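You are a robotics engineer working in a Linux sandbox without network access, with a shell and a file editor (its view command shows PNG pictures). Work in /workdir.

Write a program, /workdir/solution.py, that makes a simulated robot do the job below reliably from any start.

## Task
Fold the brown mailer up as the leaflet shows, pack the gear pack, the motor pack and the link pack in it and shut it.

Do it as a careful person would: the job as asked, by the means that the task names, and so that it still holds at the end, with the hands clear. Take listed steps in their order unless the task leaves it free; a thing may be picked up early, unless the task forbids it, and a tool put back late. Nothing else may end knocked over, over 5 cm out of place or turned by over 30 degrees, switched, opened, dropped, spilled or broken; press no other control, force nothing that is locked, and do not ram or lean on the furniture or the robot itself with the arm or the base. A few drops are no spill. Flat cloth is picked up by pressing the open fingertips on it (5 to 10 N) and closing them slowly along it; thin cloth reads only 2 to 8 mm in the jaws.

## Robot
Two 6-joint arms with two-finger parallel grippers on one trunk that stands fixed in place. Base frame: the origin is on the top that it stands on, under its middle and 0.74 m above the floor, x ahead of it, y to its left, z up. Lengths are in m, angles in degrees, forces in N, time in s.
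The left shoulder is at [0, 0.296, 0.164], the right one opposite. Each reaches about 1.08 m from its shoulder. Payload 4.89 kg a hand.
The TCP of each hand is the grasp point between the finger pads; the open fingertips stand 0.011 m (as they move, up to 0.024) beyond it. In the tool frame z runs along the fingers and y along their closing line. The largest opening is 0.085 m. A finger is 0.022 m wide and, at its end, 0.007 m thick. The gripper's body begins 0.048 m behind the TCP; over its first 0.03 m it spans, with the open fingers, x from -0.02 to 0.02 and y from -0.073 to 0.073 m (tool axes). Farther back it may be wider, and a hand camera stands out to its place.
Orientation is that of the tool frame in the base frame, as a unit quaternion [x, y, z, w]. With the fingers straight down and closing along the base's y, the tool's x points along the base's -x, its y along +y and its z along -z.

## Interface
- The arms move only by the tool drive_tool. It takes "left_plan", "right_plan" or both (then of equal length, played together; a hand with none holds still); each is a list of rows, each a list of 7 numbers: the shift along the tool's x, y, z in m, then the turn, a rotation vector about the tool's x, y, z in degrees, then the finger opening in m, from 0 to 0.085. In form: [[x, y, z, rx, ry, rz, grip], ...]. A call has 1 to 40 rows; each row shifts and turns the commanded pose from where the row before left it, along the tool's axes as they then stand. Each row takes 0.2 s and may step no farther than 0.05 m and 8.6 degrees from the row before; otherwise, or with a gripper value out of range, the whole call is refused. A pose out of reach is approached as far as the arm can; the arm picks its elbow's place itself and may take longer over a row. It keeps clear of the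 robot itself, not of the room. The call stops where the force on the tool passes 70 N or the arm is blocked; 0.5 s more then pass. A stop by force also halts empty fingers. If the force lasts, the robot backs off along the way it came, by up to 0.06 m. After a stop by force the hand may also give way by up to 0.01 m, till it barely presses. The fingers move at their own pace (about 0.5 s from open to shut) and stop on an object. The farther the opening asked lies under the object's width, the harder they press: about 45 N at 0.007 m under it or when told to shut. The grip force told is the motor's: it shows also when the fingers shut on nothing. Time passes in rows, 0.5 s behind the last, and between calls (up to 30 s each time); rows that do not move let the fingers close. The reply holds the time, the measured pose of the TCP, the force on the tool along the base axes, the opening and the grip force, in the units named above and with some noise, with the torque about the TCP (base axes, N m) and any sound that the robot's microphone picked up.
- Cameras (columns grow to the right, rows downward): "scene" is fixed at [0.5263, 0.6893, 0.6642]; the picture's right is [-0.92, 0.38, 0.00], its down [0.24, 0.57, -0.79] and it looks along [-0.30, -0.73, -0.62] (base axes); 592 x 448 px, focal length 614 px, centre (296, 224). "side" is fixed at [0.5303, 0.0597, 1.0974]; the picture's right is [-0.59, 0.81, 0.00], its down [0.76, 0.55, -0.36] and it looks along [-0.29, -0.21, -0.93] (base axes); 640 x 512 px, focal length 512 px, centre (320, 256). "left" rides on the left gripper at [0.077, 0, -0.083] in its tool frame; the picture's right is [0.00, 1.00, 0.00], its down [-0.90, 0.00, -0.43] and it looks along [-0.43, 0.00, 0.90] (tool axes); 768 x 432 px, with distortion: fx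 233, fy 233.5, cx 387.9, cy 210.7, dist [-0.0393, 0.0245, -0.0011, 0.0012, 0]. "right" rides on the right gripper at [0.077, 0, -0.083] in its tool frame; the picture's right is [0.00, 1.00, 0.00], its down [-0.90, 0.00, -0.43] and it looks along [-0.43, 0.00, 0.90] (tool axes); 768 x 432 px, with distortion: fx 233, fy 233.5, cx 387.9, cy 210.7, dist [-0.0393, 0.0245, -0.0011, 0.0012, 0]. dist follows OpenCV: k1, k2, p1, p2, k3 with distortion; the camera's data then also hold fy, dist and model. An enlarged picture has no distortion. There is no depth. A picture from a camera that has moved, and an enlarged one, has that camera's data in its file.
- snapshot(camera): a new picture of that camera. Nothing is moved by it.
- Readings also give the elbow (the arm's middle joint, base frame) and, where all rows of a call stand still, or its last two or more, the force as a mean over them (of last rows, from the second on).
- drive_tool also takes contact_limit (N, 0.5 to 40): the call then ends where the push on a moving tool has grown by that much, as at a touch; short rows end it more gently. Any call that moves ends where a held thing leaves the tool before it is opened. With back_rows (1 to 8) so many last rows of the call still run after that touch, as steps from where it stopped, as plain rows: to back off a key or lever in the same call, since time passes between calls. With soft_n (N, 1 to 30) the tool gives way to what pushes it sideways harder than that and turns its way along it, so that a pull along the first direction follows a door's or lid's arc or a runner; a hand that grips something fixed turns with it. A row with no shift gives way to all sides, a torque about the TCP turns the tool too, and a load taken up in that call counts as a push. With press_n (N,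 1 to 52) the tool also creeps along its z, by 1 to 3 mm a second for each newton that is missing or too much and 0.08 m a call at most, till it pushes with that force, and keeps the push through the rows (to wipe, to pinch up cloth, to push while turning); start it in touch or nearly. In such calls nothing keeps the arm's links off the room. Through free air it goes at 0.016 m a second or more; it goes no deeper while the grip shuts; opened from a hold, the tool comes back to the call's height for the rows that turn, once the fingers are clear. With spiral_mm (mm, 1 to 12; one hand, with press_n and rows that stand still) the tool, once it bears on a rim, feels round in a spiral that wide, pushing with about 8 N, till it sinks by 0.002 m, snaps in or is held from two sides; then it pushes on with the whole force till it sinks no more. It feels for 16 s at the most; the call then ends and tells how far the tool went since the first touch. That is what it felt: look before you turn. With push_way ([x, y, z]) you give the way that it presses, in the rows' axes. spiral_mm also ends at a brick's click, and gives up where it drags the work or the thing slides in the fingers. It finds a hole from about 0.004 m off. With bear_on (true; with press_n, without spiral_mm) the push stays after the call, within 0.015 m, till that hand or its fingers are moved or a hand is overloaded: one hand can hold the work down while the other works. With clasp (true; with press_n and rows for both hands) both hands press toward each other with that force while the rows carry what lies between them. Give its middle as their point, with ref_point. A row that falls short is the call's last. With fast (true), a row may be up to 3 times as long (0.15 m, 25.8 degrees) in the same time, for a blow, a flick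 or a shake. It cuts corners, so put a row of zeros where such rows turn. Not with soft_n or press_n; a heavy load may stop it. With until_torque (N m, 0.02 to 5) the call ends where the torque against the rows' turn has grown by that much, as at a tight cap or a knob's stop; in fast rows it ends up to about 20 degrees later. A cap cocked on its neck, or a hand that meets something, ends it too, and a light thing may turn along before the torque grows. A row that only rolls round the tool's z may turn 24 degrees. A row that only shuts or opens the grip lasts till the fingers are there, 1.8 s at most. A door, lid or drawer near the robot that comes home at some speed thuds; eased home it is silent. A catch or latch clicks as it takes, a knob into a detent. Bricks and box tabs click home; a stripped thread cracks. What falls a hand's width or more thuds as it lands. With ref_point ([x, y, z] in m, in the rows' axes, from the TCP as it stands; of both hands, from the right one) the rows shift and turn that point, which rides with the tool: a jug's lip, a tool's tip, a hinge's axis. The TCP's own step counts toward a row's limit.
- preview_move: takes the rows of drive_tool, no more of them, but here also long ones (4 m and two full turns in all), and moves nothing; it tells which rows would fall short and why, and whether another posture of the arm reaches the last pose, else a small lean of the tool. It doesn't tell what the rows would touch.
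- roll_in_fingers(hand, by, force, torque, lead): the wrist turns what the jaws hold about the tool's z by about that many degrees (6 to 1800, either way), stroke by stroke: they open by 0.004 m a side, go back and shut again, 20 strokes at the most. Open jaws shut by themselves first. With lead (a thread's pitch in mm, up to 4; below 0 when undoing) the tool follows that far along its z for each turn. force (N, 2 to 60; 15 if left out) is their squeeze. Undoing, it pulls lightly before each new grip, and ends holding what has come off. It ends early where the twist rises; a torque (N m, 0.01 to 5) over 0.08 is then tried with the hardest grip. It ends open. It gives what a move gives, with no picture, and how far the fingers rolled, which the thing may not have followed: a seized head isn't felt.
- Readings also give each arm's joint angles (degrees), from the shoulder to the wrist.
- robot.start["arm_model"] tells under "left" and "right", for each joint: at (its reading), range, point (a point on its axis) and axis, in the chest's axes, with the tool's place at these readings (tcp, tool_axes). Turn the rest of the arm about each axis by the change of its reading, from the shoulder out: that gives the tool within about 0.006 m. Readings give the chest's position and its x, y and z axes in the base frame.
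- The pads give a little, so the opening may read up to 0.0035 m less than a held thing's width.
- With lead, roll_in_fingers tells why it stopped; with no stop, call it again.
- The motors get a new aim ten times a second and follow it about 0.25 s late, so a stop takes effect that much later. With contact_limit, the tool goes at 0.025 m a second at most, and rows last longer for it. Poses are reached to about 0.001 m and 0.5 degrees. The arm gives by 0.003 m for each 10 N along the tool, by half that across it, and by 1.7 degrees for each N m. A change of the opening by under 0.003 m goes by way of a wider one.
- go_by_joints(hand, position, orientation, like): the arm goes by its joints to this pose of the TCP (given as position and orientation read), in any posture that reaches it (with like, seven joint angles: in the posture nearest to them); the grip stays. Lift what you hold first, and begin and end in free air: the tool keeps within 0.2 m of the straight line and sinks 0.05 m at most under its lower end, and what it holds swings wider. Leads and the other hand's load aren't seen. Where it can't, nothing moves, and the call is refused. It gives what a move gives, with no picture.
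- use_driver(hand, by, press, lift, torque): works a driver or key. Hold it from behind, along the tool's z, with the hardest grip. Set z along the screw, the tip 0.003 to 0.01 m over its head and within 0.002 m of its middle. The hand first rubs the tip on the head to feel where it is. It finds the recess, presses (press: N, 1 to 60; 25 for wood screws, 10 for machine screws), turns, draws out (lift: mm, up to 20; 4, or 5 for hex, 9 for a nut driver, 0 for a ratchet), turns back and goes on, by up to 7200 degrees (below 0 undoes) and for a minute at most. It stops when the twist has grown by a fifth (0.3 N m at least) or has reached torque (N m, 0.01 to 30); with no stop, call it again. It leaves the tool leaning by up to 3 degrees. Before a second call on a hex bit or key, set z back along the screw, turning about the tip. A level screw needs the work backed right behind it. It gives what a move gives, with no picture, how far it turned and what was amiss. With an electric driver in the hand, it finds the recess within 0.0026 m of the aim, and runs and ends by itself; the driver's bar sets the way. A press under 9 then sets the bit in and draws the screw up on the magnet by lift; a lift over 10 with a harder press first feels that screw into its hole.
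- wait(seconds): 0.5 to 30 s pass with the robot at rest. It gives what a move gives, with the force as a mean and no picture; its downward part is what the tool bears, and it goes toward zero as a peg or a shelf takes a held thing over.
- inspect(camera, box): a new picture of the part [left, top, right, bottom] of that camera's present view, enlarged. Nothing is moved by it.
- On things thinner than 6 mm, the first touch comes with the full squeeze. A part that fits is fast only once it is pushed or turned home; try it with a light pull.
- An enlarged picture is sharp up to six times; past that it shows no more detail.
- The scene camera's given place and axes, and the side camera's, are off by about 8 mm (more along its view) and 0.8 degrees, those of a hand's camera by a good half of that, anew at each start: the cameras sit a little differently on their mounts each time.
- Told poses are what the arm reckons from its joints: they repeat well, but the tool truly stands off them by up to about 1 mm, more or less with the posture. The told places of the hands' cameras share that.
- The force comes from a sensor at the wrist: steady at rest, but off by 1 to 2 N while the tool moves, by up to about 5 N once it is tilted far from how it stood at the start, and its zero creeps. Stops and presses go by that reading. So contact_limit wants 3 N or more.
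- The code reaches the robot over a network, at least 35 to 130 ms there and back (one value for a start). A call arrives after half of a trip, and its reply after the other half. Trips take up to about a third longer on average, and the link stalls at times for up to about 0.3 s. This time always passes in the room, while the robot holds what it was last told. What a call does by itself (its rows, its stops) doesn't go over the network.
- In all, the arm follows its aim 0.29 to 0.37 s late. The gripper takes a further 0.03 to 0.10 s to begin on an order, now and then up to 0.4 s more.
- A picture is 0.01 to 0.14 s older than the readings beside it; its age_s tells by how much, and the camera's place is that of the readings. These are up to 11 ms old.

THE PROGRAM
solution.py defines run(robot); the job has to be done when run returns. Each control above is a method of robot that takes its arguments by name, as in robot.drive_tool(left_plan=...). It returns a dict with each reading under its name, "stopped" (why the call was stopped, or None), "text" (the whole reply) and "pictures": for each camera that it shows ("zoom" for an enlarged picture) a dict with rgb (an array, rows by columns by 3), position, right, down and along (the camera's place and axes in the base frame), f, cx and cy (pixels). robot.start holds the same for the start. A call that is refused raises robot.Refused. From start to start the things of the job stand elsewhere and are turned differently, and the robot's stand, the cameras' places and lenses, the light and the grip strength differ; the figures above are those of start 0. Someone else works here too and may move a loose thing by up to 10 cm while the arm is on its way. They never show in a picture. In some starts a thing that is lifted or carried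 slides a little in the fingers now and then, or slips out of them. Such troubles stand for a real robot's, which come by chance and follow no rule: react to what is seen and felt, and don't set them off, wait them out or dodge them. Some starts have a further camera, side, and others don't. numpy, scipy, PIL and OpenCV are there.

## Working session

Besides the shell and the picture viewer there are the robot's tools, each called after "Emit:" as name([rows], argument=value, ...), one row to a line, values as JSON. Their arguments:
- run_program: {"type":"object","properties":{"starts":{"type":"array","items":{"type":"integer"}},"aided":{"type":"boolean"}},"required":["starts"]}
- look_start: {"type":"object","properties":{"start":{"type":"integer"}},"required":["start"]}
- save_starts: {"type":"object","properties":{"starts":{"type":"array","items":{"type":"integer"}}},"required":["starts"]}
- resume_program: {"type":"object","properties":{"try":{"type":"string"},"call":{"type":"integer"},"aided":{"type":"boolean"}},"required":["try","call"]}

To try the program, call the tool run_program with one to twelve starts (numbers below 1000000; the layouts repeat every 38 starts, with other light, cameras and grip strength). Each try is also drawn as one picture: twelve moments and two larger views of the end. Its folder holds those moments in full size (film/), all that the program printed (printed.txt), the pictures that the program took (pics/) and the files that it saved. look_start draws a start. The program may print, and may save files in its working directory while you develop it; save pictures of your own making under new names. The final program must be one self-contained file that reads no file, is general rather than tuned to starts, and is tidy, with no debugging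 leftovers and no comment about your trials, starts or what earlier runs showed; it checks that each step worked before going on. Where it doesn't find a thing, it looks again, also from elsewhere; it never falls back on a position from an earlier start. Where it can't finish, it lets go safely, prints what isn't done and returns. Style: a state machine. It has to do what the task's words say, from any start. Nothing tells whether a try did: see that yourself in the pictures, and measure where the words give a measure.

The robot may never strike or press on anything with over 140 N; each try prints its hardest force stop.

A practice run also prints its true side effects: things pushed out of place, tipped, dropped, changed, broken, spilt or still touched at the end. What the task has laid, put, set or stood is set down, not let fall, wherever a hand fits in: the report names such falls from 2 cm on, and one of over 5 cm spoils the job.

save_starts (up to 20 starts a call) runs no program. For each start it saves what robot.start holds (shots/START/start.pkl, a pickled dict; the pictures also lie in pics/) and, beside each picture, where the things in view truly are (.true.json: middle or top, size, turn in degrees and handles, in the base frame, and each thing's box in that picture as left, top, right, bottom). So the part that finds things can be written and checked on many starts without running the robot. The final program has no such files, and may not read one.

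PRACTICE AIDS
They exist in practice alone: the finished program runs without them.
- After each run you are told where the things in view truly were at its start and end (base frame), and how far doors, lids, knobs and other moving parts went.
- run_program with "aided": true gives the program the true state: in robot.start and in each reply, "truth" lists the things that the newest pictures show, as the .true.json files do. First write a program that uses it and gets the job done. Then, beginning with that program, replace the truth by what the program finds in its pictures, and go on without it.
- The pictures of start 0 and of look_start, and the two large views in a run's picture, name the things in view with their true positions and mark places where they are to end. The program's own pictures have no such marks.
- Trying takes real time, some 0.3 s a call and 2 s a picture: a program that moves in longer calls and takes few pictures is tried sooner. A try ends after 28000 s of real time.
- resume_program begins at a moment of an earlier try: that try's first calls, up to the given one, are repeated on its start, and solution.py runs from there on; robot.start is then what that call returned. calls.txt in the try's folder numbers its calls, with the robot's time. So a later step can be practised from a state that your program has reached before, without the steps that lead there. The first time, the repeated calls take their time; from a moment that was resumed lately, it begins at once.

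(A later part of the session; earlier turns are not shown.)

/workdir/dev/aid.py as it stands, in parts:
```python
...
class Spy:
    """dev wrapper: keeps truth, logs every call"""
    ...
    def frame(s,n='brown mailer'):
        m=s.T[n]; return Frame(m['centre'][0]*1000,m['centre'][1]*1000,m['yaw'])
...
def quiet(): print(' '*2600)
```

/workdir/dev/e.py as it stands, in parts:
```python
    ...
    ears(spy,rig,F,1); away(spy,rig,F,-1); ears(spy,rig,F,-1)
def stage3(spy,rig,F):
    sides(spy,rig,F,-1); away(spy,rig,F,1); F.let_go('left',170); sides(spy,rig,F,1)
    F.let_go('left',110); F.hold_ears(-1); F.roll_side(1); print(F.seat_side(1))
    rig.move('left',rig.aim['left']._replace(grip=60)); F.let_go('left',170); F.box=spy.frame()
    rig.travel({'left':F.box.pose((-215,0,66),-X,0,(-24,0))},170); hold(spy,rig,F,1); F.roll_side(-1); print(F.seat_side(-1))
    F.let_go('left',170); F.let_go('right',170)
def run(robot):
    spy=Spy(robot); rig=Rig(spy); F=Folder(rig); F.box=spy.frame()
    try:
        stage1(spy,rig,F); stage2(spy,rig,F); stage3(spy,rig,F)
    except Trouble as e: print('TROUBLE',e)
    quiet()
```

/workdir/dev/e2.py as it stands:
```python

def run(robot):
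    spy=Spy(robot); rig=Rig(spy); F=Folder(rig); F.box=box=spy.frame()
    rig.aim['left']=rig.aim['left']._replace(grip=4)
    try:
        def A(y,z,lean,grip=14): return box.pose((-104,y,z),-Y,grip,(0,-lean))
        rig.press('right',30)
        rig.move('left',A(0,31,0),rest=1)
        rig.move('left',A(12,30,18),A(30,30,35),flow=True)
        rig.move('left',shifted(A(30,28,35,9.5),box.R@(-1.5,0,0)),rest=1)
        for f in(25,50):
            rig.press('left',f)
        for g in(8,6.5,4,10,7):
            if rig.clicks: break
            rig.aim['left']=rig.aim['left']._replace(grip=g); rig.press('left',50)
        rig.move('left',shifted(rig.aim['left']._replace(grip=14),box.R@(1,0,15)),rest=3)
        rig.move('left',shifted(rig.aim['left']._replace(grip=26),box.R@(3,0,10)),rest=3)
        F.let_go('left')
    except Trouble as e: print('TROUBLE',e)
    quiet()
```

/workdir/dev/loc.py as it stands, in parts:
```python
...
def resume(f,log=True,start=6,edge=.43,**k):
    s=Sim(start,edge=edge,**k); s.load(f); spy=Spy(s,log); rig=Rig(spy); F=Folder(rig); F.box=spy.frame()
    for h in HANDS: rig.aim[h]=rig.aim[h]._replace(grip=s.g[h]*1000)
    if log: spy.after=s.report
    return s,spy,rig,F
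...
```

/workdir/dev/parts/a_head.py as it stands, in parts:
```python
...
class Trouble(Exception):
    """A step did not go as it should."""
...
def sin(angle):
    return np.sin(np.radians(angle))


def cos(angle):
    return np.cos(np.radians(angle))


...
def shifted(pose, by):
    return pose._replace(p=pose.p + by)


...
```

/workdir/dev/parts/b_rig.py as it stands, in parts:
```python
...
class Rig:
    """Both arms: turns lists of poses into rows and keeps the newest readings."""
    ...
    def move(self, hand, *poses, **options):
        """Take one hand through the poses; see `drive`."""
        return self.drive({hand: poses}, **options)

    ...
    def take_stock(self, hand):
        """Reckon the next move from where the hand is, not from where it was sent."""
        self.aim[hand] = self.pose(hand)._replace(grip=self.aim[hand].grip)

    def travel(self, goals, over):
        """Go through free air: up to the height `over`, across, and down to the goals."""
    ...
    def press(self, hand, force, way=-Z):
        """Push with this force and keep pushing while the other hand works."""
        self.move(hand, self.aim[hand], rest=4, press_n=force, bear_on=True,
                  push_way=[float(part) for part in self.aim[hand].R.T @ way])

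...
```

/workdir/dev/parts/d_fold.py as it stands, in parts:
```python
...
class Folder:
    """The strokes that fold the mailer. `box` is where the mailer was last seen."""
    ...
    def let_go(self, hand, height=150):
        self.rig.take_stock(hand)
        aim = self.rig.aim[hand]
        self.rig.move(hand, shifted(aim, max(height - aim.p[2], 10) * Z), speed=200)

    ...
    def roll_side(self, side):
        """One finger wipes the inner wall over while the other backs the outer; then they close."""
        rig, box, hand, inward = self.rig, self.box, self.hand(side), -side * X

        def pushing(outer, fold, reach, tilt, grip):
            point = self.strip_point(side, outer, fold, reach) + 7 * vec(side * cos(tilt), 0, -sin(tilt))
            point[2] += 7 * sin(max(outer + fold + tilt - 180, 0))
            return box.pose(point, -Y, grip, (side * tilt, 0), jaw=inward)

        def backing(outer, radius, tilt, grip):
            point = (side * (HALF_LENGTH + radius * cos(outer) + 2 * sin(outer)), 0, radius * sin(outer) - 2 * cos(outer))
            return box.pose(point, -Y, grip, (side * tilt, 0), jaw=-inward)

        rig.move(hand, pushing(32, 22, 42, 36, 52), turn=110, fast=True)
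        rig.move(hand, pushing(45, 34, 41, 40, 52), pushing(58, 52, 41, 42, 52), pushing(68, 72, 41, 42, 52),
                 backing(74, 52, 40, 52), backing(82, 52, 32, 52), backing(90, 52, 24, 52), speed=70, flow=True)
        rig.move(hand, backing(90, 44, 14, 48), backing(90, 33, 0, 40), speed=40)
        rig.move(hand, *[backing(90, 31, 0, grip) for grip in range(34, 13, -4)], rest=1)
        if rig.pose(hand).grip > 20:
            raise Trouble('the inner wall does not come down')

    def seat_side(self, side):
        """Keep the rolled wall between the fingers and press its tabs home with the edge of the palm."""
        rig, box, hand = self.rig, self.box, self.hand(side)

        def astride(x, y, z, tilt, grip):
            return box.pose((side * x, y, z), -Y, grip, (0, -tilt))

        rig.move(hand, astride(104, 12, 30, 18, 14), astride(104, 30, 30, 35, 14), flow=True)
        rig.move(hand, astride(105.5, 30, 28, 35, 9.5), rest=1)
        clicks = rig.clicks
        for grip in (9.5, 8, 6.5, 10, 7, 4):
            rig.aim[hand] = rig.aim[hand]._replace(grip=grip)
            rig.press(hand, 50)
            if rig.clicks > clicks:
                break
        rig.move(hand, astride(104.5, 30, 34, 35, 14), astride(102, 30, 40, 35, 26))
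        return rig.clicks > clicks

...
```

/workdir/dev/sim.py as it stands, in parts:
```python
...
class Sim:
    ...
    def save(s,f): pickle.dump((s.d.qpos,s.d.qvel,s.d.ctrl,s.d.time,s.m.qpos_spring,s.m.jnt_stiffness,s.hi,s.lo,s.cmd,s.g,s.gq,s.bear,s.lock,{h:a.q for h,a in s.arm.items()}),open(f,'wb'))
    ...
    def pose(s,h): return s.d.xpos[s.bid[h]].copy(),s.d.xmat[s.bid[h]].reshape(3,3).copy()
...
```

Emit:
run_program(starts=[19,34,32], aided=true)

```text
start 19: the program ran to its end; ended at 325 s after 154 calls; force stops 0; side effects: none; picture: runs/018_start19/film.png
truly, at the start (base frame, m): brown mailer middle [0.294, 0.0, 0.002], turned 101.0 degrees; gear pack middle [0.261, -0.406, 0.008], turned 73.0 degrees; brown mailer inside top [0.29, -0.001, 0.003], turned 101.0 degrees; motor pack middle [0.108, 0.204, 0.009], turned 45.0 degrees; link pack middle [0.272, 0.443, 0.008], turned 160.0 degrees; brown mailer left front ear middle [0.42, -0.113, 0.002], turned to -0.0 degrees (shut 90.0, open 0.0); brown mailer front wall middle [0.395, 0.02, 0.002], turned to 0.0 degrees (shut 90.0, open 0.0); brown mailer right front ear middle [0.368, 0.152, 0.002], turned to -0.0 degrees (shut 90.0, open 0.0); brown mailer left outer wall middle [0.322, -0.143, 0.002], turned to 0.0 degrees (shut 90.0, open 0.0); brown mailer left wall top middle [0.33, -0.182, 0.002], turned to 0.0 degrees (shut 90.0, open 0.0); brown mailer left inner wall middle [0.338, -0.22, 0.002], turned to 0.0 degrees (shut 90.0, open 0.0); brown mailer right inner wall middle [0.251, 0.22, 0.002], turned to 0.0 degrees (shut 90.0, open 0.0); brown mailer right wall top middle [0.258, 0.181, 0.002], turned to 0.0 degrees (shut 90.0, open 0.0); brown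 mailer right outer wall middle [0.266, 0.142, 0.002], turned to -0.0 degrees (shut 90.0, open 0.0)
truly, at the end (base frame, m): brown mailer middle [0.342, 0.004, 0.002], turned -85.0 degrees; gear pack middle [0.261, -0.406, 0.008], turned 73.0 degrees; brown mailer inside top [0.346, 0.004, 0.003], turned -85.0 degrees; motor pack middle [0.108, 0.204, 0.009], turned 45.0 degrees; link pack middle [0.272, 0.443, 0.008], turned 160.0 degrees; brown mailer right wall top middle [0.352, -0.101, 0.075], turned to 75.3 degrees (shut 90.0, open 0.0); brown mailer left lid wing middle [0.456, 0.139, 0.115], turned to 0.1 degrees (shut 90.0, open 0.0); brown mailer left back ear middle [0.372, 0.114, 0.04], turned to 85.8 degrees (shut 90.0, open 0.0); brown mailer right inner wall middle [0.351, -0.097, 0.04], turned to 104.0 degrees (shut 90.0, open 0.0); brown mailer right outer wall middle [0.352, -0.104, 0.038], turned to 89.8 degrees (shut 90.0, open 0.0); brown mailer right back ear middle [0.392, -0.097, 0.04], turned to 89.9 degrees (shut 90.0, open 0.0); brown mailer right front ear middle [0.313, -0.105, 0.039], turned to 89.6 degrees (shut 90.0, open 0.0); brown mailer left inner wall middle [0.324, 0.192, 0.056], turned to 65.9 degrees (shut 90.0, open 0.0); brown mailer left front ear middle [0.291, 0.114, 0.039], turned to 71.9 degrees (shut 90.0, open 0.0); brown mailer lid middle [0.467, 0.015, 0.114], turned to -45.3 degrees (shut 90.0, open 0.0); brown mailer right lid wing middle [0.479, -0.109, 0.115], turned to 0.3 degrees (shut 90.0, open 0.0)
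truly, parts that move: brown mailer left front ear turns from 90 (shut) to 0 (open) degrees: -0 at the start, -76.1 to 149.5 on the way, 71.9 at the end; brown mailer front wall turns from 90 (shut) to 0 (open) degrees: 0 at the start, 0 to 160.8 on the way, 86.1 at the end; brown mailer right front ear turns from 90 (shut) to 0 (open) degrees: -0 at the start, -76.1 to 150.3 on the way, 89.6 at the end; brown mailer left outer wall turns from 90 (shut) to 0 (open) degrees: 0 at the start, -0.1 to 90.4 on the way, 13.2 at the end; brown mailer left wall top turns from 90 (shut) to 0 (open) degrees: 0 at the start, 0 to 18.2 on the way, 5.8 at the end; brown mailer left inner wall turns from 90 (shut) to 0 (open) degrees: 0 at the start, -0.2 to 128.1 on the way, 65.9 at the end; brown mailer right inner wall turns from 90 (shut) to 0 (open) degrees: 0 at the start, -0.1 to 120.9 on the way, 104 at the end; brown mailer right wall top turns from 90 (shut) to 0 (open) degrees: 0 at the start, 0 to 86.4 on the way, 75.3 at the end

start 34: the program ran to its end; ended at 304 s after 135 calls; force stops 0; side effects: order left back ear is still touched; order right inner is still touched; order left front ear is still touched; picture: runs/018_start34/film.png
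truly, at the start (base frame, m): brown mailer middle [0.26, -0.001, 0.002], turned 99.0 degrees; gear pack middle [0.228, -0.367, 0.008], turned 108.0 degrees; brown mailer inside top [0.256, -0.002, 0.003], turned 99.0 degrees; motor pack middle [0.28, 0.397, 0.009], turned -139.0 degrees; link pack middle [0.035, 0.277, 0.008], turned -103.0 degrees; brown mailer left front ear middle [0.382, -0.118, 0.002], turned to -0.0 degrees (shut 90.0, open 0.0); brown mailer front wall middle [0.361, 0.016, 0.002], turned to 0.0 degrees (shut 90.0, open 0.0); brown mailer left outer wall middle [0.283, -0.144, 0.002], turned to 0.0 degrees (shut 90.0, open 0.0); brown mailer left wall top middle [0.289, -0.183, 0.002], turned to 0.0 degrees (shut 90.0, open 0.0); brown mailer left inner wall middle [0.296, -0.222, 0.002], turned to 0.0 degrees (shut 90.0, open 0.0); brown mailer right front ear middle [0.338, 0.149, 0.002], turned to -0.0 degrees (shut 90.0, open 0.0)
truly, at the end (base frame, m): brown mailer middle [0.34, 0.0, 0.002], turned -87.0 degrees; gear pack middle [0.228, -0.367, 0.008], turned 108.0 degrees; brown mailer inside top [0.344, 0.001, 0.003], turned -87.0 degrees; motor pack middle [0.28, 0.397, 0.009], turned -139.0 degrees; link pack middle [0.035, 0.277, 0.008], turned -103.0 degrees; brown mailer right inner wall middle [0.345, -0.092, 0.044], turned to 103.2 degrees (shut 90.0, open 0.0); brown mailer right outer wall middle [0.346, -0.108, 0.038], turned to 89.4 degrees (shut 90.0, open 0.0); brown mailer right wall top middle [0.346, -0.105, 0.076], turned to 60.2 degrees (shut 90.0, open 0.0); brown mailer right back ear middle [0.381, -0.103, 0.036], turned to 89.6 degrees (shut 90.0, open 0.0); brown mailer right front ear middle [0.31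, -0.106, 0.036], turned to 89.6 degrees (shut 90.0, open 0.0); brown mailer left front ear middle [0.3, 0.103, 0.036], turned to 90.9 degrees (shut 90.0, open 0.0); brown mailer left outer wall middle [0.334, 0.135, 0.027], turned to 43.8 degrees (shut 90.0, open 0.0); brown mailer left back ear middle [0.371, 0.108, 0.036], turned to 88.7 degrees (shut 90.0, open 0.0); brown mailer left wall top middle [0.332, 0.164, 0.055], turned to 7.0 degrees (shut 90.0, open 0.0); brown mailer left inner wall middle [0.332, 0.177, 0.091], turned to 20.8 degrees (shut 90.0, open 0.0); brown mailer back wall middle [0.406, 0.004, 0.038], turned to 91.2 degrees (shut 90.0, open 0.0)
truly, parts that move: brown mailer left front ear turns from 90 (shut) to 0 (open) degrees: -0 at the start, -75.4 to 149.9 on the way, 90.9 at the end; brown mailer front wall turns from 90 (shut) to 0 (open) degrees: 0 at the start, 0 to 160.5 on the way, 91.2 at the end; brown mailer left outer wall turns from 90 (shut) to 0 (open) degrees: 0 at the start, -0.1 to 90.4 on the way, 43.8 at the end; brown mailer left wall top turns from 90 (shut) to 0 (open) degrees: 0 at the start, 0 to 19.6 on the way, 7 at the end; brown mailer left inner wall turns from 90 (shut) to 0 (open) degrees: 0 at the start, -0.1 to 42.7 on the way, 20.8 at the end; brown mailer right front ear turns from 90 (shut) to 0 (open) degrees: -0 at the start, -75.4 to 148.9 on the way, 89.6 at the end; brown mailer right outer wall turns from 90 (shut) to 0 (open) degrees: -0 at the start, -0.1 to 90.4 on the way, 89.4 at the end; brown mailer right wall top turns from 90 (shut) to 0 (open) degrees: 0 at the start, 0 to 69.8 on the way, 60.2 at the end

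start 32: the program ran to its end; ended at 341 s after 157 calls; force stops 0; side effects: order is still touched; order left inner is still touched; order left side is still touched; picture: runs/018_start32/film.png
truly, at the start (base frame, m): brown mailer middle [0.31, 0.023, 0.002], turned 84.0 degrees; gear pack middle [0.245, -0.377, 0.008], turned -107.0 degrees; brown mailer inside top [0.306, 0.024, 0.003], turned 84.0 degrees; motor pack middle [0.26, 0.385, 0.009], turned -122.0 degrees; link pack middle [0.156, 0.295, 0.008], turned 139.0 degrees; brown mailer left front ear middle [0.398, -0.121, 0.002], turned to -0.0 degrees (shut 90.0, open 0.0); brown mailer front wall middle [0.413, 0.013, 0.002], turned to 0.0 degrees (shut 90.0, open 0.0); brown mailer right inner wall middle [0.332, 0.246, 0.002], turned to 0.0 degrees (shut 90.0, open 0.0); brown mailer right wall top middle [0.329, 0.207, 0.002], turned to 0.0 degrees (shut 90.0, open 0.0); brown mailer right front ear middle [0.425, 0.148, 0.002], turned to -0.0 degrees (shut 90.0, open 0.0); brown mailer left outer wall middle [0.296, -0.121, 0.002], turned to 0.0 degrees (shut 90.0, open 0.0); brown mailer left wall top middle [0.292, -0.161, 0.002], turned to 0.0 degrees (shut 90.0, open 0.0); brown mailer left inner wall middle [0.288, -0.2, 0.002], turned to 0.0 degrees (shut 90.0, open 0.0); brown mailer right outer wall middle [0.325, 0.167, 0.002], turned to -0.0 degrees (shut 90.0, open 0.0)
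truly, at the end (base frame, m): brown mailer middle [0.341, 0.003, 0.002], turned -93.0 degrees; gear pack middle [0.245, -0.377, 0.008], turned -107.0 degrees; brown mailer inside top [0.345, 0.003, 0.003], turned -93.0 degrees; motor pack middle [0.26, 0.385, 0.009], turned -122.0 degrees; link pack middle [0.156, 0.295, 0.008], turned 139.0 degrees; brown mailer left inner wall middle [0.345, 0.095, 0.043], turned to 94.1 degrees (shut 90.0, open 0.0); brown mailer left outer wall middle [0.346, 0.112, 0.038], turned to 88.9 degrees (shut 90.0, open 0.0); brown mailer left wall top middle [0.346, 0.11, 0.076], turned to 68.4 degrees (shut 90.0, open 0.0); brown mailer left back ear middle [0.385, 0.106, 0.039], turned to 89.5 degrees (shut 90.0, open 0.0); brown mailer left front ear middle [0.31, 0.11, 0.036], turned to 89.6 degrees (shut 90.0, open 0.0); brown mailer right inner wall middle [0.335, -0.098, 0.038], turned to 87.0 degrees (shut 90.0, open 0.0); brown mailer right outer wall middle [0.335, -0.105, 0.038], turned to 89.6 degrees (shut 90.0, open 0.0); brown mailer right front ear middle [0.299, -0.1, 0.036], turned to 89.6 degrees (shut 90.0, open 0.0); brown mailer right back ear middle [0.374, -0.104, 0.039], turned to 89.6 degrees (shut 90.0, open 0.0); brown mailer right wall top middle [0.335, -0.102, 0.074], turned to 92.4 degrees (shut 90.0, open 0.0); brown mailer front wall middle [0.275, 0.007, 0.038], turned to 91.0 degrees (shut 90.0, open 0.0)
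truly, parts that move: brown mailer left front ear turns from 90 (shut) to 0 (open) degrees: -0 at the start, -76 to 150.8 on the way, 89.6 at the end; brown mailer front wall turns from 90 (shut) to 0 (open) degrees: 0 at the start, 0 to 160.7 on the way, 91 at the end; brown mailer right inner wall turns from 90 (shut) to 0 (open) degrees: 0 at the start, -0.1 to 120.4 on the way, 87 at the end; brown mailer right wall top turns from 90 (shut) to 0 (open) degrees: 0 at the start, 0 to 93.4 on the way, 92.4 at the end; brown mailer right front ear turns from 90 (shut) to 0 (open) degrees: -0 at the start, -76 to 150 on the way, 89.6 at the end; brown mailer left outer wall turns from 90 (shut) to 0 (open) degrees: 0 at the start, -0.1 to 90.4 on the way, 88.9 at the end; brown mailer left wall top turns from 90 (shut) to 0 (open) degrees: 0 at the start, 0 to 97.4 on the way, 68.4 at the end; brown mailer left inner wall turns from 90 (shut) to 0 (open) degrees: 0 at the start, -0.1 to 110.3 on the way, 94.1 at the end
```

```bash
cd /workdir; W=190 dev/p 3 | grep -E '==|rub_up L.*FW|pry|crease_wall|hold_ears|roll_side|seat_side|TROUBLE|True|False'
```

```text
== /workdir/runs/018_start19/
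10 18s rub_up L(45.0,-121.1,58.3) F(1,-7,3) w0   | FW=52
11 20s rub_up L(44.7,-170.4,24.8) F(0,0,0) w0   | FW=23
13 30s crease_wall L(44.6,-25.8,18.8) F(2,-6,15) w0   | LFE=-76 FW=161 RFE=-76
14 32s crease_wall L(45.1,-94.1,46.8) F(-0,1,1) w0   | LFE=-41 FW=92 RFE=-41
31 73s crease_wall R(34.7,18.6,19.6) F(3,11,26) w0   | brown(325,-1,2,-90,0) RBE=-78 BW=161 LBE=-78 L=-83
32 75s crease_wall R(34.0,85.8,51.3) F(-0,2,1) w0   | RBE=-42 BW=83 LBE=-42 L=-45 TF=-1
112 247s hold_ears L(-107.7,-0.4,99.8) F(0,0,0) w72   |
113 248s hold_ears L(-108.1,-0.6,79.4) F(0,0,1) w72   |
114 258s hold_ears L(-106.7,-2.4,67.9) F(-1,-2,9) w42   | brown(328,0,2,-90,0) LFE=88 RFE=88 LOW=44 ROW=46
115 260s hold_ears L(-106.4,-2.5,67.6) F(-0,-2,14) w42   |
116 263s roll_side R(228.5,-0.3,57.9) F(-0,-1,0) w53   | brown(330,0,2,-91,0) FW=92 BW=83
117 266s roll_side R(109.3,-3.8,65.1) F(2,-1,3) w53   | brown(334,22,2,-92,0) RFE=90 RIW=41 RWT=58 ROW=90 RBE=94
118 268s roll_side R(102.3,-5.6,34.5) F(-2,0,3) w40   | brown(332,13,2,-90,0) LFE=88 FW=91 LOW=43 RIW=100 RWT=55 ROW=89 RBE=89
119 271s roll_side R(102.2,-5.1,30.8) F(-1,0,0) w15   | brown(331,-1,2,-90,0) LFE=69 FW=83 LOW=24 LIW=20 RIW=115 RWT=57 ROW=90 LBE=73
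120 272s seat_side R(102.8,-2.7,29.7) F(-1,-0,-0) w14 stopped in row 4 (right hand): the held thing left the tool; the commanded pose is now the  | brown(335,-1,2,-89,0) LFE=66 LOW=22 RIW=12
121 273s seat_side R(103.9,1.8,31.7) F(0,-2,2) w15   | brown(345,0,2,-85,0) LFE=63 LOW=19 RIW=121 RWT=54
122 275s seat_side R(104.6,2.9,29.2) F(-0,-1,0) w11 stopped in row 2 (right hand): the held thing left the tool; the commanded pose is now the  | brown(349,0,2,-88,0) LFE=58 LOW=16 RWT=58
123 276s seat_side R(105.2,3.6,28.9) F(-3,-1,2) w11   | RIW=120 RWT=59
124 278s seat_side R(105.6,2.4,23.7) F(0,-3,45) w10   | LFE=56 LOW=14 LWT=6 RIW=113 RWT=66
125 280s seat_side R(105.4,0.4,22.1) F(3,-6,58) w10   | brown(349,0,2,-87,0) LFE=56 FW=84 LOW=13 RIW=104 RWT=77
126 281s seat_side R(104.7,0.3,21.2) F(4,-2,43) w11  heard: click, click | LOW=12 RIW=95 RWT=85
127 282s seat_side R(104.9,4.7,25.2) F(2,-1,4) w26   | brown(349,1,2,-88,0) FW=84 RIW=93 RWT=86
128 284s seat_side R(102.9,3.0,38.8) F(1,-0,-0) w26   |
True
137 298s roll_side L(-228.5,0.1,56.6) F(0,1,1) w52   | LFE=70 LOW=6 LWT=3 LIW=15
138 301s roll_side L(-88.5,-0.7,61.6) F(-8,-1,-0) w53   | LFE=77 FW=84 LOW=13 LIW=128 RIW=98 RWT=82 BW=84 LBE=83
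139 302s roll_side L(-89.4,0.2,34.9) F(0,4,4) w43   | brown(346,3,2,-87,0) LFE=97 LOW=19 LIW=115 RIW=104 RWT=75 LBE=105
140 305s roll_side L(-103.2,-0.1,30.9) F(0,0,0) w14 stopped in row 7 (left hand): the held thing left the tool; the commanded pose is now the   | brown(345,3,2,-87,0) LFE=77 LOW=15 LWT=6 LIW
141 306s roll_side L(-103.3,-0.9,31.1) F(0,0,0) w14   | brown(346,3,2,-87,0) LIW=68
142 308s seat_side L(-104.1,29.0,30.8) F(-0,1,1) w14   | LBE=86
143 309s seat_side L(-105.3,29.2,29.1) F(-0,1,1) w10   |
144 310s seat_side L(-105.1,36.9,14.0) F(-2,16,41) w10   | brown(344,3,2,-86,0) LFE=75 FW=91 LOW=4
145 312s seat_side L(-105.1,36.6,13.2) F(-5,17,52) w10   |
146 314s seat_side L(-105.0,37.0,12.9) F(-3,19,50) w8   | LFE=76 LBE=88
147 315s seat_side L(-105.3,36.6,12.9) F(-5,17,51) w11   | LFE=74 LBE=86
148 317s seat_side L(-105.0,36.8,12.7) F(-4,16,51) w7   | LFE=76 LBE=88
149 319s seat_side L(-105.2,37.2,12.8) F(-10,11,49) w4   | LFE=77 LBE=91
150 320s seat_side L(-99.8,32.0,22.0) F(-2,4,2) w26   | brown(342,4,2,-85,0) LFE=72 FW=86 LOW=13 LBE=86
151 321s seat_side L(-99.6,36.1,39.5) F(-0,1,0) w26   | LIW=66
False
== /workdir/runs/018_start32/
10 20s rub_up L(43.4,-118.8,57.6) F(-0,-1,-0) w0   | brown(310,24,2,84,0) FW=11
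12 24s pry L(43.4,-140.2,44.8) F(0,-0,0) w45   |
13 25s pry L(43.1,-134.4,20.9) F(0,-0,1) w45   |
14 28s pry L(42.9,-110.8,21.0) F(0,-2,-0) w46   | FW=12
15 30s pry L(43.3,-85.3,59.2) F(1,-2,-4) w46   | FW=50
16 32s pry L(43.0,-147.6,60.2) F(0,1,-0) w45   | FW=22
19 43s crease_wall L(43.1,-27.3,18.9) F(2,-5,16) w0   | brown(310,24,2,85,0) LFE=-76 FW=161 RFE=-76
20 46s crease_wall L(42.0,-95.2,46.3) F(-0,0,0) w0   | LFE=-41 FW=92 RFE=-41
37 87s crease_wall R(35.7,17.2,20.1) F(2,10,26) w0   | RBE=-77 BW=161 LBE=-77 L=-83
38 89s crease_wall R(36.4,85.0,52.3) F(1,3,0) w0   | RBE=-41 BW=83 LBE=-41 L=-45 TF=-1
83 200s pry L(-258.8,9.2,44.9) F(-1,-1,-1) w45   |
84 201s pry L(-253.6,9.4,20.8) F(-1,-1,-2) w45   |
85 203s pry L(-229.3,9.6,21.1) F(-1,-1,-2) w45   |
86 206s pry L(-204.6,9.5,59.4) F(-1,-1,-3) w45   | LWT=13 LIW=39
87 208s pry L(-266.5,9.5,60.4) F(-0,-0,-1) w45   | LWT=2 LIW=18
122 275s hold_ears L(-106.9,-0.3,100.3) F(0,0,1) w72   |
123 276s hold_ears L(-107.0,-0.0,79.6) F(0,0,0) w72   |
124 280s hold_ears L(-106.8,-2.4,68.6) F(-1,-0,6) w44   | brown(329,0,2,-90,0) LFE=88 RFE=88 LOW=44
125 282s hold_ears L(-106.7,-2.3,68.1) F(-2,-3,14) w44   |
126 283s roll_side R(228.2,3.6,57.7) F(2,1,-1) w52   | FW=92 BW=87
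127 287s roll_side R(86.0,1.6,64.3) F(3,-0,4) w54   | RIW=41 RWT=56 RFE=90 ROW=90 RBE=90
128 288s roll_side R(90.6,1.8,42.8) F(-2,-0,0) w44 stopped in row 4 (right hand): the held thing left the tool; the commanded pose is now the  | brown(329,2,2,-90,0) LFE=91 RIW=74 RWT=62 LBE
129 289s roll_side R(92.1,0.9,33.3) F(-0,1,2) w41   | FW=91 RIW=83 RWT=63
130 292s roll_side R(105.4,1.2,30.9) F(-2,-1,-0) w14   | RIW=114 RWT=62
131 294s seat_side R(105.0,26.2,30.4) F(0,-2,-1) w14   | brown(332,1,2,-89,0) LFE=90 RIW=119 RWT=58 BW=88
132 295s seat_side R(105.1,26.3,29.2) F(-3,-2,2) w10   | RIW=120 RWT=59
133 297s seat_side R(104.9,24.6,20.7) F(-2,-0,41) w10  heard: click, click | RIW=87 RWT=93
134 298s seat_side R(104.7,28.2,24.9) F(3,2,1) w26   | brown(331,1,2,-89,0) RWT=92 ROW=90
135 299s seat_side R(103.3,26.5,39.7) F(2,-0,-1) w26   |
True
144 318s roll_side L(-228.2,-0.0,58.7) F(0,-1,-1) w53   |
145 321s roll_side L(-87.0,0.2,64.0) F(-1,-0,2) w53   | LFE=90 LOW=90 LWT=58 LIW=39 LBE=90
146 323s roll_side L(-90.4,0.9,34.6) F(1,2,2) w40   | LOW=89 LWT=97 LIW=45
147 325s roll_side L(-100.5,0.7,32.8) F(9,-2,2) w18   | LWT=82 LIW=87
148 327s seat_side L(-102.9,15.8,32.6) F(3,-6,6) w16   | brown(340,3,2,-93,0) LWT=73 LIW=100
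149 328s seat_side L(-104.4,16.0,31.5) F(4,-3,9) w12   | brown(341,3,2,-93,0) LOW=90 LWT=70 LIW=108
150 330s seat_side L(-104.5,15.5,23.2) F(2,-4,49) w12   | LIW=109
151 332s seat_side L(-104.5,15.0,22.6) F(1,-4,54) w12   |
152 333s seat_side L(-104.5,15.0,22.3) F(0,-2,53) w12   |
153 335s seat_side L(-104.5,15.0,22.2) F(1,-2,50) w12   |
154 337s seat_side L(-104.5,15.0,22.3) F(2,1,51) w12   |
155 338s seat_side L(-104.6,15.0,22.3) F(2,-3,55) w11   |
156 340s seat_side L(-105.0,17.6,26.5) F(-9,0,10) w26   | LWT=69 LIW=110
157 341s seat_side L(-100.2,17.0,36.7) F(1,-0,-1) w26   | LOW=89 LIW=94
TROUBLE the left hand fell short of its aim
== /workdir/runs/018_start34/
10 20s rub_up L(44.4,-117.7,57.4) F(-0,-1,0) w0   | FW=19
12 25s pry L(44.2,-139.4,44.6) F(-0,-0,2) w45   |
13 26s pry L(44.3,-132.7,20.7) F(1,-0,2) w45   |
14 28s pry L(44.3,-108.8,20.9) F(-0,-0,2) w45   |
15 31s pry L(44.7,-84.2,59.6) F(-1,-2,-2) w46   | FW=50
16 32s pry L(44.9,-146.3,59.3) F(0,-0,2) w45   | FW=23
19 44s crease_wall L(44.6,-24.8,19.6) F(1,-7,14) w0   | LFE=-75 FW=160 RFE=-75
20 46s crease_wall L(44.9,-92.7,47.2) F(-0,0,2) w0   | LFE=-40 FW=92 RFE=-40
37 87s crease_wall R(37.0,19.5,18.9) F(4,10,28) w0   | brown(326,1,2,-89,0) RBE=-78 BW=161 LBE=-78 L=-84
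38 89s crease_wall R(37.6,86.5,50.0) F(-0,-1,0) w0   | RBE=-42 BW=82 LBE=-42 L=-46 TF=-1
116 262s hold_ears L(-106.7,0.3,99.4) F(0,1,1) w72   |
117 263s hold_ears L(-106.5,0.6,79.0) F(0,0,0) w72   |
118 268s hold_ears L(-106.2,-2.7,68.0) F(-1,-2,8) w42   | brown(329,1,2,-90,0) LFE=88 LOW=44 RFE=88 ROW=45
119 271s hold_ears L(-105.7,-3.8,67.3) F(1,-2,13) w42   | brown(330,1,2,-90,0)
120 273s roll_side R(228.3,1.5,58.2) F(1,-0,-0) w52   | FW=92 BW=84
121 276s roll_side R(87.0,-0.9,64.2) F(2,-0,5) w55   | RFE=90 ROW=90 RWT=57 RIW=38 RBE=90
122 278s roll_side R(91.7,-0.8,34.7) F(6,-1,6) w40   | LFE=89 FW=91 RWT=64 RIW=89
123 280s roll_side R(104.4,-1.6,30.8) F(-1,-0,-2) w14 stopped in row 7 (right hand): the held thing left the tool; the commanded pose is now the  | brown(331,3,2,-90,0) LFE=92 RWT=61 RIW=114
124 281s roll_side R(104.8,-1.1,30.8) F(-1,-1,-1) w14   |
125 283s seat_side R(103.2,13.4,30.5) F(3,-1,0) w15   | brown(339,-1,2,-86,0) LFE=88 RWT=56 RIW=117 LBE=88
126 284s seat_side R(104.8,14.4,28.6) F(2,1,-0) w11 stopped in row 2 (right hand): the held thing left the tool; the commanded pose is now the  | brown(340,0,2,-87,0) LFE=90 RWT=58 RIW=121 B
127 285s seat_side R(104.7,14.3,28.7) F(2,0,-1) w11   |
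128 287s seat_side R(104.5,13.4,23.2) F(6,-0,48) w11   | RWT=69 RIW=109
129 289s seat_side R(104.6,13.3,23.0) F(4,-2,47) w11   |
130 290s seat_side R(104.7,13.1,22.9) F(5,-2,48) w11   |
131 292s seat_side R(104.4,12.9,22.5) F(5,-2,50) w11   |
132 294s seat_side R(104.8,12.6,22.4) F(3,-1,50) w11   |
133 301s seat_side R(104.7,12.7,22.4) F(4,-1,51) w11   |
134 302s seat_side R(102.0,14.6,26.7) F(10,-0,9) w26   | brown(341,0,2,-87,0)
135 304s seat_side R(100.1,14.4,36.1) F(0,-0,-1) w26   | brown(340,0,2,-87,0) LFE=91 ROW=89 RWT=60 RIW=103
TROUBLE the right hand fell short of its aim
```

```bash
cd /workdir && python3 - <<'E'
p='/workdir/dev/parts/d_fold.py'; s=open(p).read()
s=s.replace('''            point[2] += 7 * sin(max(outer + fold + tilt - 180, 0))
''','''            point += (0, 22, 7 * sin(max(outer + fold + tilt - 180, 0)))
''')
s=s.replace('''2 * sin(outer)), 0, radius * sin(outer) - 2 * cos(outer))''','''2 * sin(outer)), 22, radius * sin(outer) - 2 * cos(outer))''')
i=s.index("    def seat_side")
s=s[:i].rstrip('\n')+'''
        rig.move(hand, box.pose((side * 104, 22, 35), -Y, 14, (0, -18)),
                 box.pose((side * 104, 22, 38), -Y, 14, (0, -35)), flow=True)

    def seat_side(self, side):
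        """Keep the rolled wall between the fingers and press its tabs home with the edge of the palm."""
        rig, hand = self.rig, self.hand(side)
        rig.move(hand, rig.aim[hand]._replace(grip=3), rest=2)
        rig.take_stock(hand)
        astride, clicks = shifted(rig.aim[hand], self.box.R @ (0.8 * side, 0, 0)), rig.clicks
        for grip in (9, 8, 9.5, 7):
            rig.move(hand, astride._replace(grip=grip), shifted(astride, -9 * Z)._replace(grip=grip), speed=30)
            for force, squeeze in ((25, 0), (50, 0), (50, 1.5), (50, 5)):
                rig.aim[hand] = rig.aim[hand]._replace(grip=grip - squeeze)
                rig.press(hand, force)
                if rig.clicks > clicks:
                    return
            rig.move(hand, astride._replace(grip=13), astride, speed=30)
        raise Trouble('the tabs did not click home')

    def hold_ears(self, side):
        """Press on the two ears of a side and draw them together: that sets front and back upright."""
        rig, hand = self.rig, self.hand(side)

        def at(y, height, grip):
            return self.box.pose((side * 107, y, height), side * X, grip)

        rig.travel({hand: at(5, 100, 85)}, 150)
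        rig.move(hand, at(5, 80, 85))
        rig.move(hand, *[at(5 - 0.7 * k, 71 - 0.7 * k, 85 - 4 * k) for k in range(7)], speed=15)
        rig.press(hand, 32)
'''
open(p,'w').write(s)
p='/workdir/dev/e.py'; s=open(p).read()
i=s.index("    F.let_go('left',110); F.hold_ears"); j=s.index('def run')
s=s[:i]+'''def stage4(spy,rig,F):
    F.let_go('left',110); F.hold_ears(-1); F.roll_side(1)
    F.let_go('left',170); F.seat_side(1); F.box=spy.frame()
    rig.travel({'left':F.box.pose((-215,22,66),-X,0,(-24,0))},170); F.roll_side(-1); F.seat_side(-1)
    for side in(-1,1):
        h=F.hand(side); rig.take_stock(h); a=rig.aim[h]; rig.move(h,shifted(a,6*Z)._replace(grip=15),shifted(a,12*Z)._replace(grip=26),speed=20); F.let_go(h,170)
'''+s[j:].replace('stage3(spy,rig,F)','stage3(spy,rig,F); stage4(spy,rig,F)')
open(p,'w').write(s)
open('/workdir/dev/e2.py','w').write(s[:s.index('def run')]+'''def run(robot):
    spy=Spy(robot); rig=Rig(spy); F=Folder(rig); F.box=spy.frame()
    try: stage4(spy,rig,F)
    except Trouble as e: print('TROUBLE',e)
    quiet()
''')
E
cat > /tmp/t15.py <<'E'
import sys; sys.path.insert(0,'/workdir/dev')
from loc import *
exec(open('/workdir/dev/e.py').read())
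s,spy,rig,F=resume('/tmp/st3b.pkl',start=34)
stage4(spy,rig,F); s.save('/tmp/st4.pkl')
E
python3 /tmp/t15.py | cut -c1-200 | grep -E 'WARN|^[0-9]|rror'; dev/build dev/e2.py; grep -E '^11[2-6] ' runs/018_start34/printed.txt | cut -c1-150
```

```text
1 221s let_go L(-55.1,0.0,86.7) F(-0,0,0) w30   | brown(323,0,2,-91,0) gear (-300,0,8,108,0) motor(-300,200,8,-139,0) link (-300,400,8,-103,0) FW=91 BW=89 L=-48 LFE=88 LBE=87 LOW=46 LWT=3 LIW=26 RFE=8
2 223s hold_ears L(-107.0,5.0,100.0) F(-0,0,-0) w85   | 
3 224s hold_ears L(-107.0,5.0,80.0) F(-0,0,-0) w85   | 
4 226s hold_ears L(-106.9,2.0,70.4) F(-0,1,12) w61   | brown(322,0,2,-91,0) FW=92 BW=92 LBE=89 RBE=89
5 227s hold_ears L(-106.9,1.7,70.2) F(-0,-0,31) w62   | brown(322,0,1,-91,0)
6 229s roll_side R(228.2,21.7,58.0) F(-0,-0,0) w52   | 
7 232s roll_side R(87.0,22.1,63.0) F(1,0,1) w52   | LFE=89 RFE=90 RBE=90 ROW=90 RWT=23 RIW=79
8 233s roll_side R(90.4,22.1,33.5) F(-1,0,1) w40   | RWT=34 RIW=112
9 235s roll_side R(102.7,22.2,31.0) F(-3,-0,-0) w14   | ROW=90 RWT=44 RIW=129
10 236s roll_side R(103.2,21.3,38.0) F(-3,-0,0) w14   | brown(323,-1,1,-91,0) RWT=45 RIW=128
11 238s let_go L(-108.4,1.7,151.9) F(-0,-0,0) w61   | brown(323,-2,2,-91,0) RWT=44
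12 239s seat_side R(105.3,21.3,38.1) F(0,-0,0) w8   | brown(323,1,2,-91,0) RWT=51 RIW=129
13 240s seat_side R(104.8,21.0,29.9) F(1,-1,3) w10   | brown(323,0,2,-91,0) RWT=54 RIW=125
14 241s seat_side R(105.1,19.8,16.9) F(2,-0,17) w9   | RWT=62 RIW=117
15 243s seat_side R(105.1,15.8,9.8) F(-0,-0,42) w9  chest axes click | brown(324,0,1,-91,0) FW=91 LFE=88 RWT=91 RIW=89
16 244s stage4 L(-215.0,22.0,66.0) F(0,0,-0) w0   | LBE=88
17 246s roll_side L(-228.1,22.0,58.0) F(0,0,0) w52   | 
18 249s roll_side L(-86.8,22.2,63.0) F(-1,-0,1) w52   | BW=91 LFE=90 LBE=90 LOW=89 LWT=23 LIW=79
19 250s roll_side L(-90.5,22.1,33.7) F(-1,-0,2) w40   | LWT=32 LIW=113
20 252s roll_side L(-102.7,22.3,30.9) F(3,-0,-0) w14   | LOW=90 LWT=44 LIW=128
21 254s roll_side L(-103.2,21.7,38.0) F(3,-0,0) w14   | LWT=46 LIW=127
22 255s seat_side L(-105.3,21.4,38.1) F(-4,-0,-0) w8   | brown(324,-1,1,-92,0) LWT=50 LIW=129
23 256s seat_side L(-104.9,21.3,29.6) F(1,-1,2) w9   | brown(324,0,1,-91,0) LWT=54 LIW=125
24 257s seat_side L(-105.1,20.1,16.7) F(-1,-0,17) w9   | LWT=64 LIW=115
25 259s seat_side L(-105.0,16.3,9.8) F(-0,-0,42) w9  chest axes click | LWT=91 LIW=89
26 260s stage4 L(-105.0,15.9,22.2) F(0,-0,0) w26   | LWT=90 LIW=90
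27 261s let_go L(-105.0,16.0,149.6) F(0,-0,0) w26   | 
28 263s stage4 R(105.0,15.1,22.1) F(-0,-0,0) w26   | brown(324,0,2,-91,0) RWT=90 RIW=90
29 264s let_go R(105.0,15.1,149.6) F(-0,-0,0) w26   | 
698 solution.py
112 256s raise_side R(89.5,-0.0,93.8) F(4,0,1) w0   | RFE=92 ROW=90 RWT=21 RIW=41 RBE=92
113 258s raise_side R(212.5,-0.6,64.4) F(1,-1,-0) w0   | RFE=86 ROW=46 RWT=8 RIW=21 RBE=86
114 260s let_go L(-56.5,-0.1,15.3) F(0,0,0) w32 stopped in row 3 (left hand): the held thing left the tool; the commanded pose is now the   | 
115 261s let_go L(-55.3,0.5,85.9) F(0,1,-1) w30   | 
116 262s hold_ears L(-106.7,0.3,99.4) F(0,1,1) w72   | 
```

Emit:
resume_program(try="018_start34", call=115, aided=true)

```text
start 34: the program ran to its end; ended at 313 s after 22 calls; force stops 0; side effects: order right side is still touched; order right roll is still touched; order right inner is still touched; order left side is still touched; order left inner is still touched; picture: runs/019_start34/film.png
truly, at the start (base frame, m): brown mailer middle [0.26, -0.001, 0.002], turned 99.0 degrees; gear pack middle [0.228, -0.367, 0.008], turned 108.0 degrees; brown mailer inside top [0.256, -0.002, 0.003], turned 99.0 degrees; motor pack middle [0.28, 0.397, 0.009], turned -139.0 degrees; link pack middle [0.035, 0.277, 0.008], turned -103.0 degrees; brown mailer left front ear middle [0.382, -0.118, 0.002], turned to -0.0 degrees (shut 90.0, open 0.0); brown mailer front wall middle [0.361, 0.016, 0.002], turned to 0.0 degrees (shut 90.0, open 0.0); brown mailer left outer wall middle [0.283, -0.144, 0.002], turned to 0.0 degrees (shut 90.0, open 0.0); brown mailer left wall top middle [0.289, -0.183, 0.002], turned to 0.0 degrees (shut 90.0, open 0.0);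 brown mailer left inner wall middle [0.296, -0.222, 0.002], turned to 0.0 degrees (shut 90.0, open 0.0); brown mailer right front ear middle [0.338, 0.149, 0.002], turned to -0.0 degrees (shut 90.0, open 0.0)
truly, at the end (base frame, m): brown mailer middle [0.326, 0.001, 0.002], turned -89.0 degrees; gear pack middle [0.228, -0.367, 0.008], turned 108.0 degrees; brown mailer inside top [0.33, 0.001, 0.003], turned -89.0 degrees; motor pack middle [0.28, 0.397, 0.009], turned -139.0 degrees; link pack middle [0.035, 0.277, 0.008], turned -103.0 degrees; brown mailer right inner wall middle [0.328, -0.101, 0.038], turned to 85.7 degrees (shut 90.0, open 0.0); brown mailer right outer wall middle [0.328, -0.107, 0.038], turned to 89.7 degrees (shut 90.0, open 0.0); brown mailer left back ear middle [0.363, 0.107, 0.039], turned to 89.5 degrees (shut 90.0, open 0.0); brown mailer left inner wall middle [0.324, 0.095, 0.04], turned to 79.1 degrees (shut 90.0, open 0.0); brown mailer left outer wall middle [0.324, 0.11, 0.038], turned to 89.2 degrees (shut 90.0, open 0.0); brown mailer right back ear middle [0.367, -0.103, 0.039], turned to 89.6 degrees (shut 90.0, open 0.0); brown mailer left wall top middle [0.324, 0.107, 0.075], turned to 87.1 degrees (shut 90.0, open 0.0); brown mailer right wall top middle [0.328, -0.104, 0.074], turned to 94.6 degrees (shut 90.0, open 0.0); brown mailer right front ear middle [0.292, -0.105, 0.036], turned to 89.6 degrees (shut 90.0, open 0.0); brown mailer left front ear middle [0.289, 0.106, 0.036], turned to 89.6 degrees (shut 90.0, open 0.0); brown mailer back wall middle [0.396, 0.002, 0.038], turned to 85.5 degrees (shut 90.0, open 0.0)
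truly, parts that move: brown mailer left front ear turns from 90 (shut) to 0 (open) degrees: -0 at the start, -75.4 to 149.9 on the way, 89.6 at the end; brown mailer front wall turns from 90 (shut) to 0 (open) degrees: 0 at the start, 0 to 160.5 on the way, 91 at the end; brown mailer left outer wall turns from 90 (shut) to 0 (open) degrees: 0 at the start, -0.1 to 90.4 on the way, 89.2 at the end; brown mailer left wall top turns from 90 (shut) to 0 (open) degrees: 0 at the start, 0 to 94.8 on the way, 87.1 at the end; brown mailer left inner wall turns from 90 (shut) to 0 (open) degrees: 0 at the start, -0.1 to 79.1 on the way, 79.1 at the end; brown mailer right front ear turns from 90 (shut) to 0 (open) degrees: -0 at the start, -75.4 to 148.9 on the way, 89.6 at the end; brown mailer right outer wall turns from 90 (shut) to 0 (open) degrees: -0 at the start, -0.1 to 90.4 on the way, 89.7 at the end; brown mailer right wall top turns from 90 (shut) to 0 (open) degrees: 0 at the start, 0 to 94.6 on the way, 94.6 at the end
```

```bash
cd /workdir; W=190 dev/p 1
```

```text
== /workdir/runs/019_start34/
1 262s let_go L(-55.3,0.9,96.3) F(0,1,-1) w30   | brown(328,1,2,-89,0) gear (228,-367,8,108,0) motor(280,397,9,-139,0) link (35,277,8,-103,0) RIW=21 RWT=8 LBE=86 LFE=87 ROW=46 LOW=46 FW=87 L
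2 263s hold_ears L(-106.9,5.5,100.0) F(-0,0,0) w85   | RFE=86
3 264s hold_ears L(-107.0,5.3,80.4) F(1,1,0) w85   |
4 269s hold_ears L(-106.4,2.0,68.8) F(-0,1,6) w59   | LBE=88 LFE=89 ROW=45 LOW=42 RBE=88 RFE=88
5 271s hold_ears L(-106.2,-0.6,66.9) F(-2,-3,31) w65   | brown(328,1,2,-90,0) LBE=88 LOW=41 RBE=88
6 274s roll_side R(227.8,26.4,58.2) F(1,-0,0) w52   | FW=92 BW=92
7 279s roll_side R(86.4,24.2,65.3) F(5,-2,6) w54   | RIW=39 RWT=57 ROW=90 RBE=90 RFE=90
8 281s roll_side R(89.3,24.0,37.5) F(1,-0,-1) w40 stopped in row 4 (right hand): the held thing left the tool; the commanded pose is now the  | RIW=84 RWT=62 LBE=89 LFE=90 BW=91
9 283s roll_side R(89.9,23.7,33.1) F(0,0,0) w40   |
10 287s roll_side R(103.9,23.1,31.3) F(3,1,-0) w12   | brown(333,2,2,-92,0) RIW=115 LBE=88
11 289s roll_side R(102.3,23.4,37.4) F(-0,-0,-1) w15 stopped in row 5 (right hand): the held thing left the tool; the commanded pose is now the  | brown(333,1,3,-92,1) RIW=116 RWT=58 LFE=91
12 290s roll_side R(102.8,23.3,37.7) F(-1,0,-1) w15   | brown(332,1,3,-92,1) RIW=117
13 291s let_go L(-108.0,-8.7,149.2) F(0,1,-0) w61   | brown(332,0,3,-92,1) RIW=116 RWT=57 LFE=88 FW=91 BW=85
14 297s seat_side R(104.2,23.8,37.7) F(1,0,-1) w9   | brown(326,1,3,-89,1) RIW=120 RWT=60 LBE=86
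15 298s seat_side R(104.9,23.6,31.0) F(3,0,5) w9   | brown(326,1,2,-89,0)
16 300s seat_side R(105.0,22.9,24.2) F(1,0,22) w9   | brown(327,1,2,-89,0) RIW=112 RWT=68
17 302s seat_side R(105.0,22.5,20.9) F(4,-1,48) w10  heard: click, click | brown(326,1,3,-89,1) RIW=91 RWT=90
18 304s stage4 L(-215.1,21.0,63.7) F(0,1,0) w0   | RIW=89 RWT=91
19 305s roll_side L(-228.0,22.0,55.7) F(0,0,0) w53   | RIW=88 RWT=92
20 308s roll_side L(-87.2,21.3,60.5) F(-1,1,2) w54   | brown(326,1,2,-89,0) RIW=87 RWT=93 LBE=90 LFE=90 LOW=90 LWT=65 LIW=37
21 310s roll_side L(-90.3,21.4,31.6) F(2,-1,2) w40   | RIW=86 RWT=94 LWT=95 LIW=49
22 312s roll_side L(-100.7,21.4,30.2) F(8,2,2) w20   | RIW=86 LOW=89 LWT=87 LIW=79 BW=86
TROUBLE the inner wall does not come down
```

```bash
cd /workdir && python3 - <<'E'
p='/workdir/dev/parts/d_fold.py'; s=open(p).read()
s=s.replace('''        rig.move(hand, *[backing(90, 31, 0, grip) for grip in range(34, 13, -4)], rest=1)
        if rig.pose(hand).grip > 20:
''','''        rig.move(hand, backing(83, 38, -7, 36), backing(82, 38, -8, 32), speed=40)
        rig.move(hand, backing(83, 36, -7, 28), speed=40) #DEV
        rig.move(hand, backing(85, 34, -5, 24), speed=40) #DEV
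        rig.move(hand, backing(87, 33, -3, 19), speed=40) #DEV
        rig.move(hand, backing(90, 33, 0, 14), speed=40, rest=1)
        if rig.pose(hand).grip > 24:
''')
open(p,'w').write(s)
s=open('/workdir/dev/e.py').read()
open('/workdir/dev/e2.py','w').write(s[:s.index('def run')]+'''def run(robot):
    spy=Spy(robot); rig=Rig(spy); F=Folder(rig); F.box=spy.frame()
    try: stage4(spy,rig,F)
    except Trouble as e: print('TROUBLE',e)
    quiet()
''')
E
dev/build dev/e2.py
```

```text
702 solution.py
```

Emit:
resume_program(try="018_start34", call=115, aided=true)

```text
start 34: the program ran to its end; ended at 348 s after 49 calls; force stops 0; side effects: none; picture: runs/020_start34/film.png
truly, at the start (base frame, m): brown mailer middle [0.26, -0.001, 0.002], turned 99.0 degrees; gear pack middle [0.228, -0.367, 0.008], turned 108.0 degrees; brown mailer inside top [0.256, -0.002, 0.003], turned 99.0 degrees; motor pack middle [0.28, 0.397, 0.009], turned -139.0 degrees; link pack middle [0.035, 0.277, 0.008], turned -103.0 degrees; brown mailer left front ear middle [0.382, -0.118, 0.002], turned to -0.0 degrees (shut 90.0, open 0.0); brown mailer front wall middle [0.361, 0.016, 0.002], turned to 0.0 degrees (shut 90.0, open 0.0); brown mailer left outer wall middle [0.283, -0.144, 0.002], turned to 0.0 degrees (shut 90.0, open 0.0); brown mailer left wall top middle [0.289, -0.183, 0.002], turned to 0.0 degrees (shut 90.0, open 0.0); brown mailer left inner wall middle [0.296, -0.222, 0.002], turned to 0.0 degrees (shut 90.0, open 0.0); brown mailer right front ear middle [0.338, 0.149, 0.002], turned to -0.0 degrees (shut 90.0, open 0.0)
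truly, at the end (base frame, m): brown mailer middle [0.328, 0.0, 0.002], turned -89.0 degrees; gear pack middle [0.228, -0.367, 0.008], turned 108.0 degrees; brown mailer inside top [0.332, 0.0, 0.003], turned -89.0 degrees; link pack middle [0.035, 0.277, 0.008], turned -103.0 degrees; brown mailer left wall top middle [0.326, 0.105, 0.075], turned to 84.8 degrees (shut 90.0, open 0.0); brown mailer right wall top middle [0.33, -0.106, 0.074], turned to 94.8 degrees (shut 90.0, open 0.0); brown mailer left lid wing middle [0.44, 0.126, 0.12], turned to 0.1 degrees (shut 90.0, open 0.0); brown mailer right lid wing middle [0.444, -0.123, 0.12], turned to 0.3 degrees (shut 90.0, open 0.0); brown mailer left inner wall middle [0.326, 0.101, 0.039], turned to 94.6 degrees (shut 90.0, open 0.0); brown mailer left outer wall middle [0.326, 0.108, 0.038], turned to 89.7 degrees (shut 90.0, open 0.0); brown mailer right outer wall middle [0.33, -0.109, 0.038], turned to 89.7 degrees (shut 90.0, open 0.0); brown mailer right inner wall middle [0.33, -0.102, 0.038], turned to 85.4 degrees (shut 90.0, open 0.0); brown mailer left back ear middle [0.363, 0.105, 0.037], turned to 89.6 degrees (shut 90.0, open 0.0); brown mailer right back ear middle [0.366, -0.105, 0.037], turned to 89.6 degrees (shut 90.0, open 0.0); brown mailer left front ear middle [0.291, 0.104, 0.036], turned to 89.6 degrees (shut 90.0, open 0.0); brown mailer right front ear middle [0.294, -0.106, 0.036], turned to 89.6 degrees (shut 90.0, open 0.0)
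truly, parts that move: brown mailer left front ear turns from 90 (shut) to 0 (open) degrees: -0 at the start, -0 to 90.1 on the way, 89.6 at the end; brown mailer front wall turns from 90 (shut) to 0 (open) degrees: 0 at the start, 0 to 92 on the way, 91 at the end; brown mailer left outer wall turns from 90 (shut) to 0 (open) degrees: 0 at the start, 0 to 90.3 on the way, 89.7 at the end; brown mailer left wall top turns from 90 (shut) to 0 (open) degrees: 0 at the start, 0 to 99 on the way, 84.8 at the end; brown mailer left inner wall turns from 90 (shut) to 0 (open) degrees: 0 at the start, 0 to 109.9 on the way, 94.6 at the end; brown mailer right front ear turns from 90 (shut) to 0 (open) degrees: -0 at the start, -0 to 90 on the way, 89.6 at the end; brown mailer right inner wall turns from 90 (shut) to 0 (open) degrees: 20.6 at the start, 20.5 to 121.1 on the way, 85.4 at the end; brown mailer right wall top turns from 90 (shut) to 0 (open) degrees: 7.9 at the start, 7.9 to 94.8 on the way, 94.8 at the end
```

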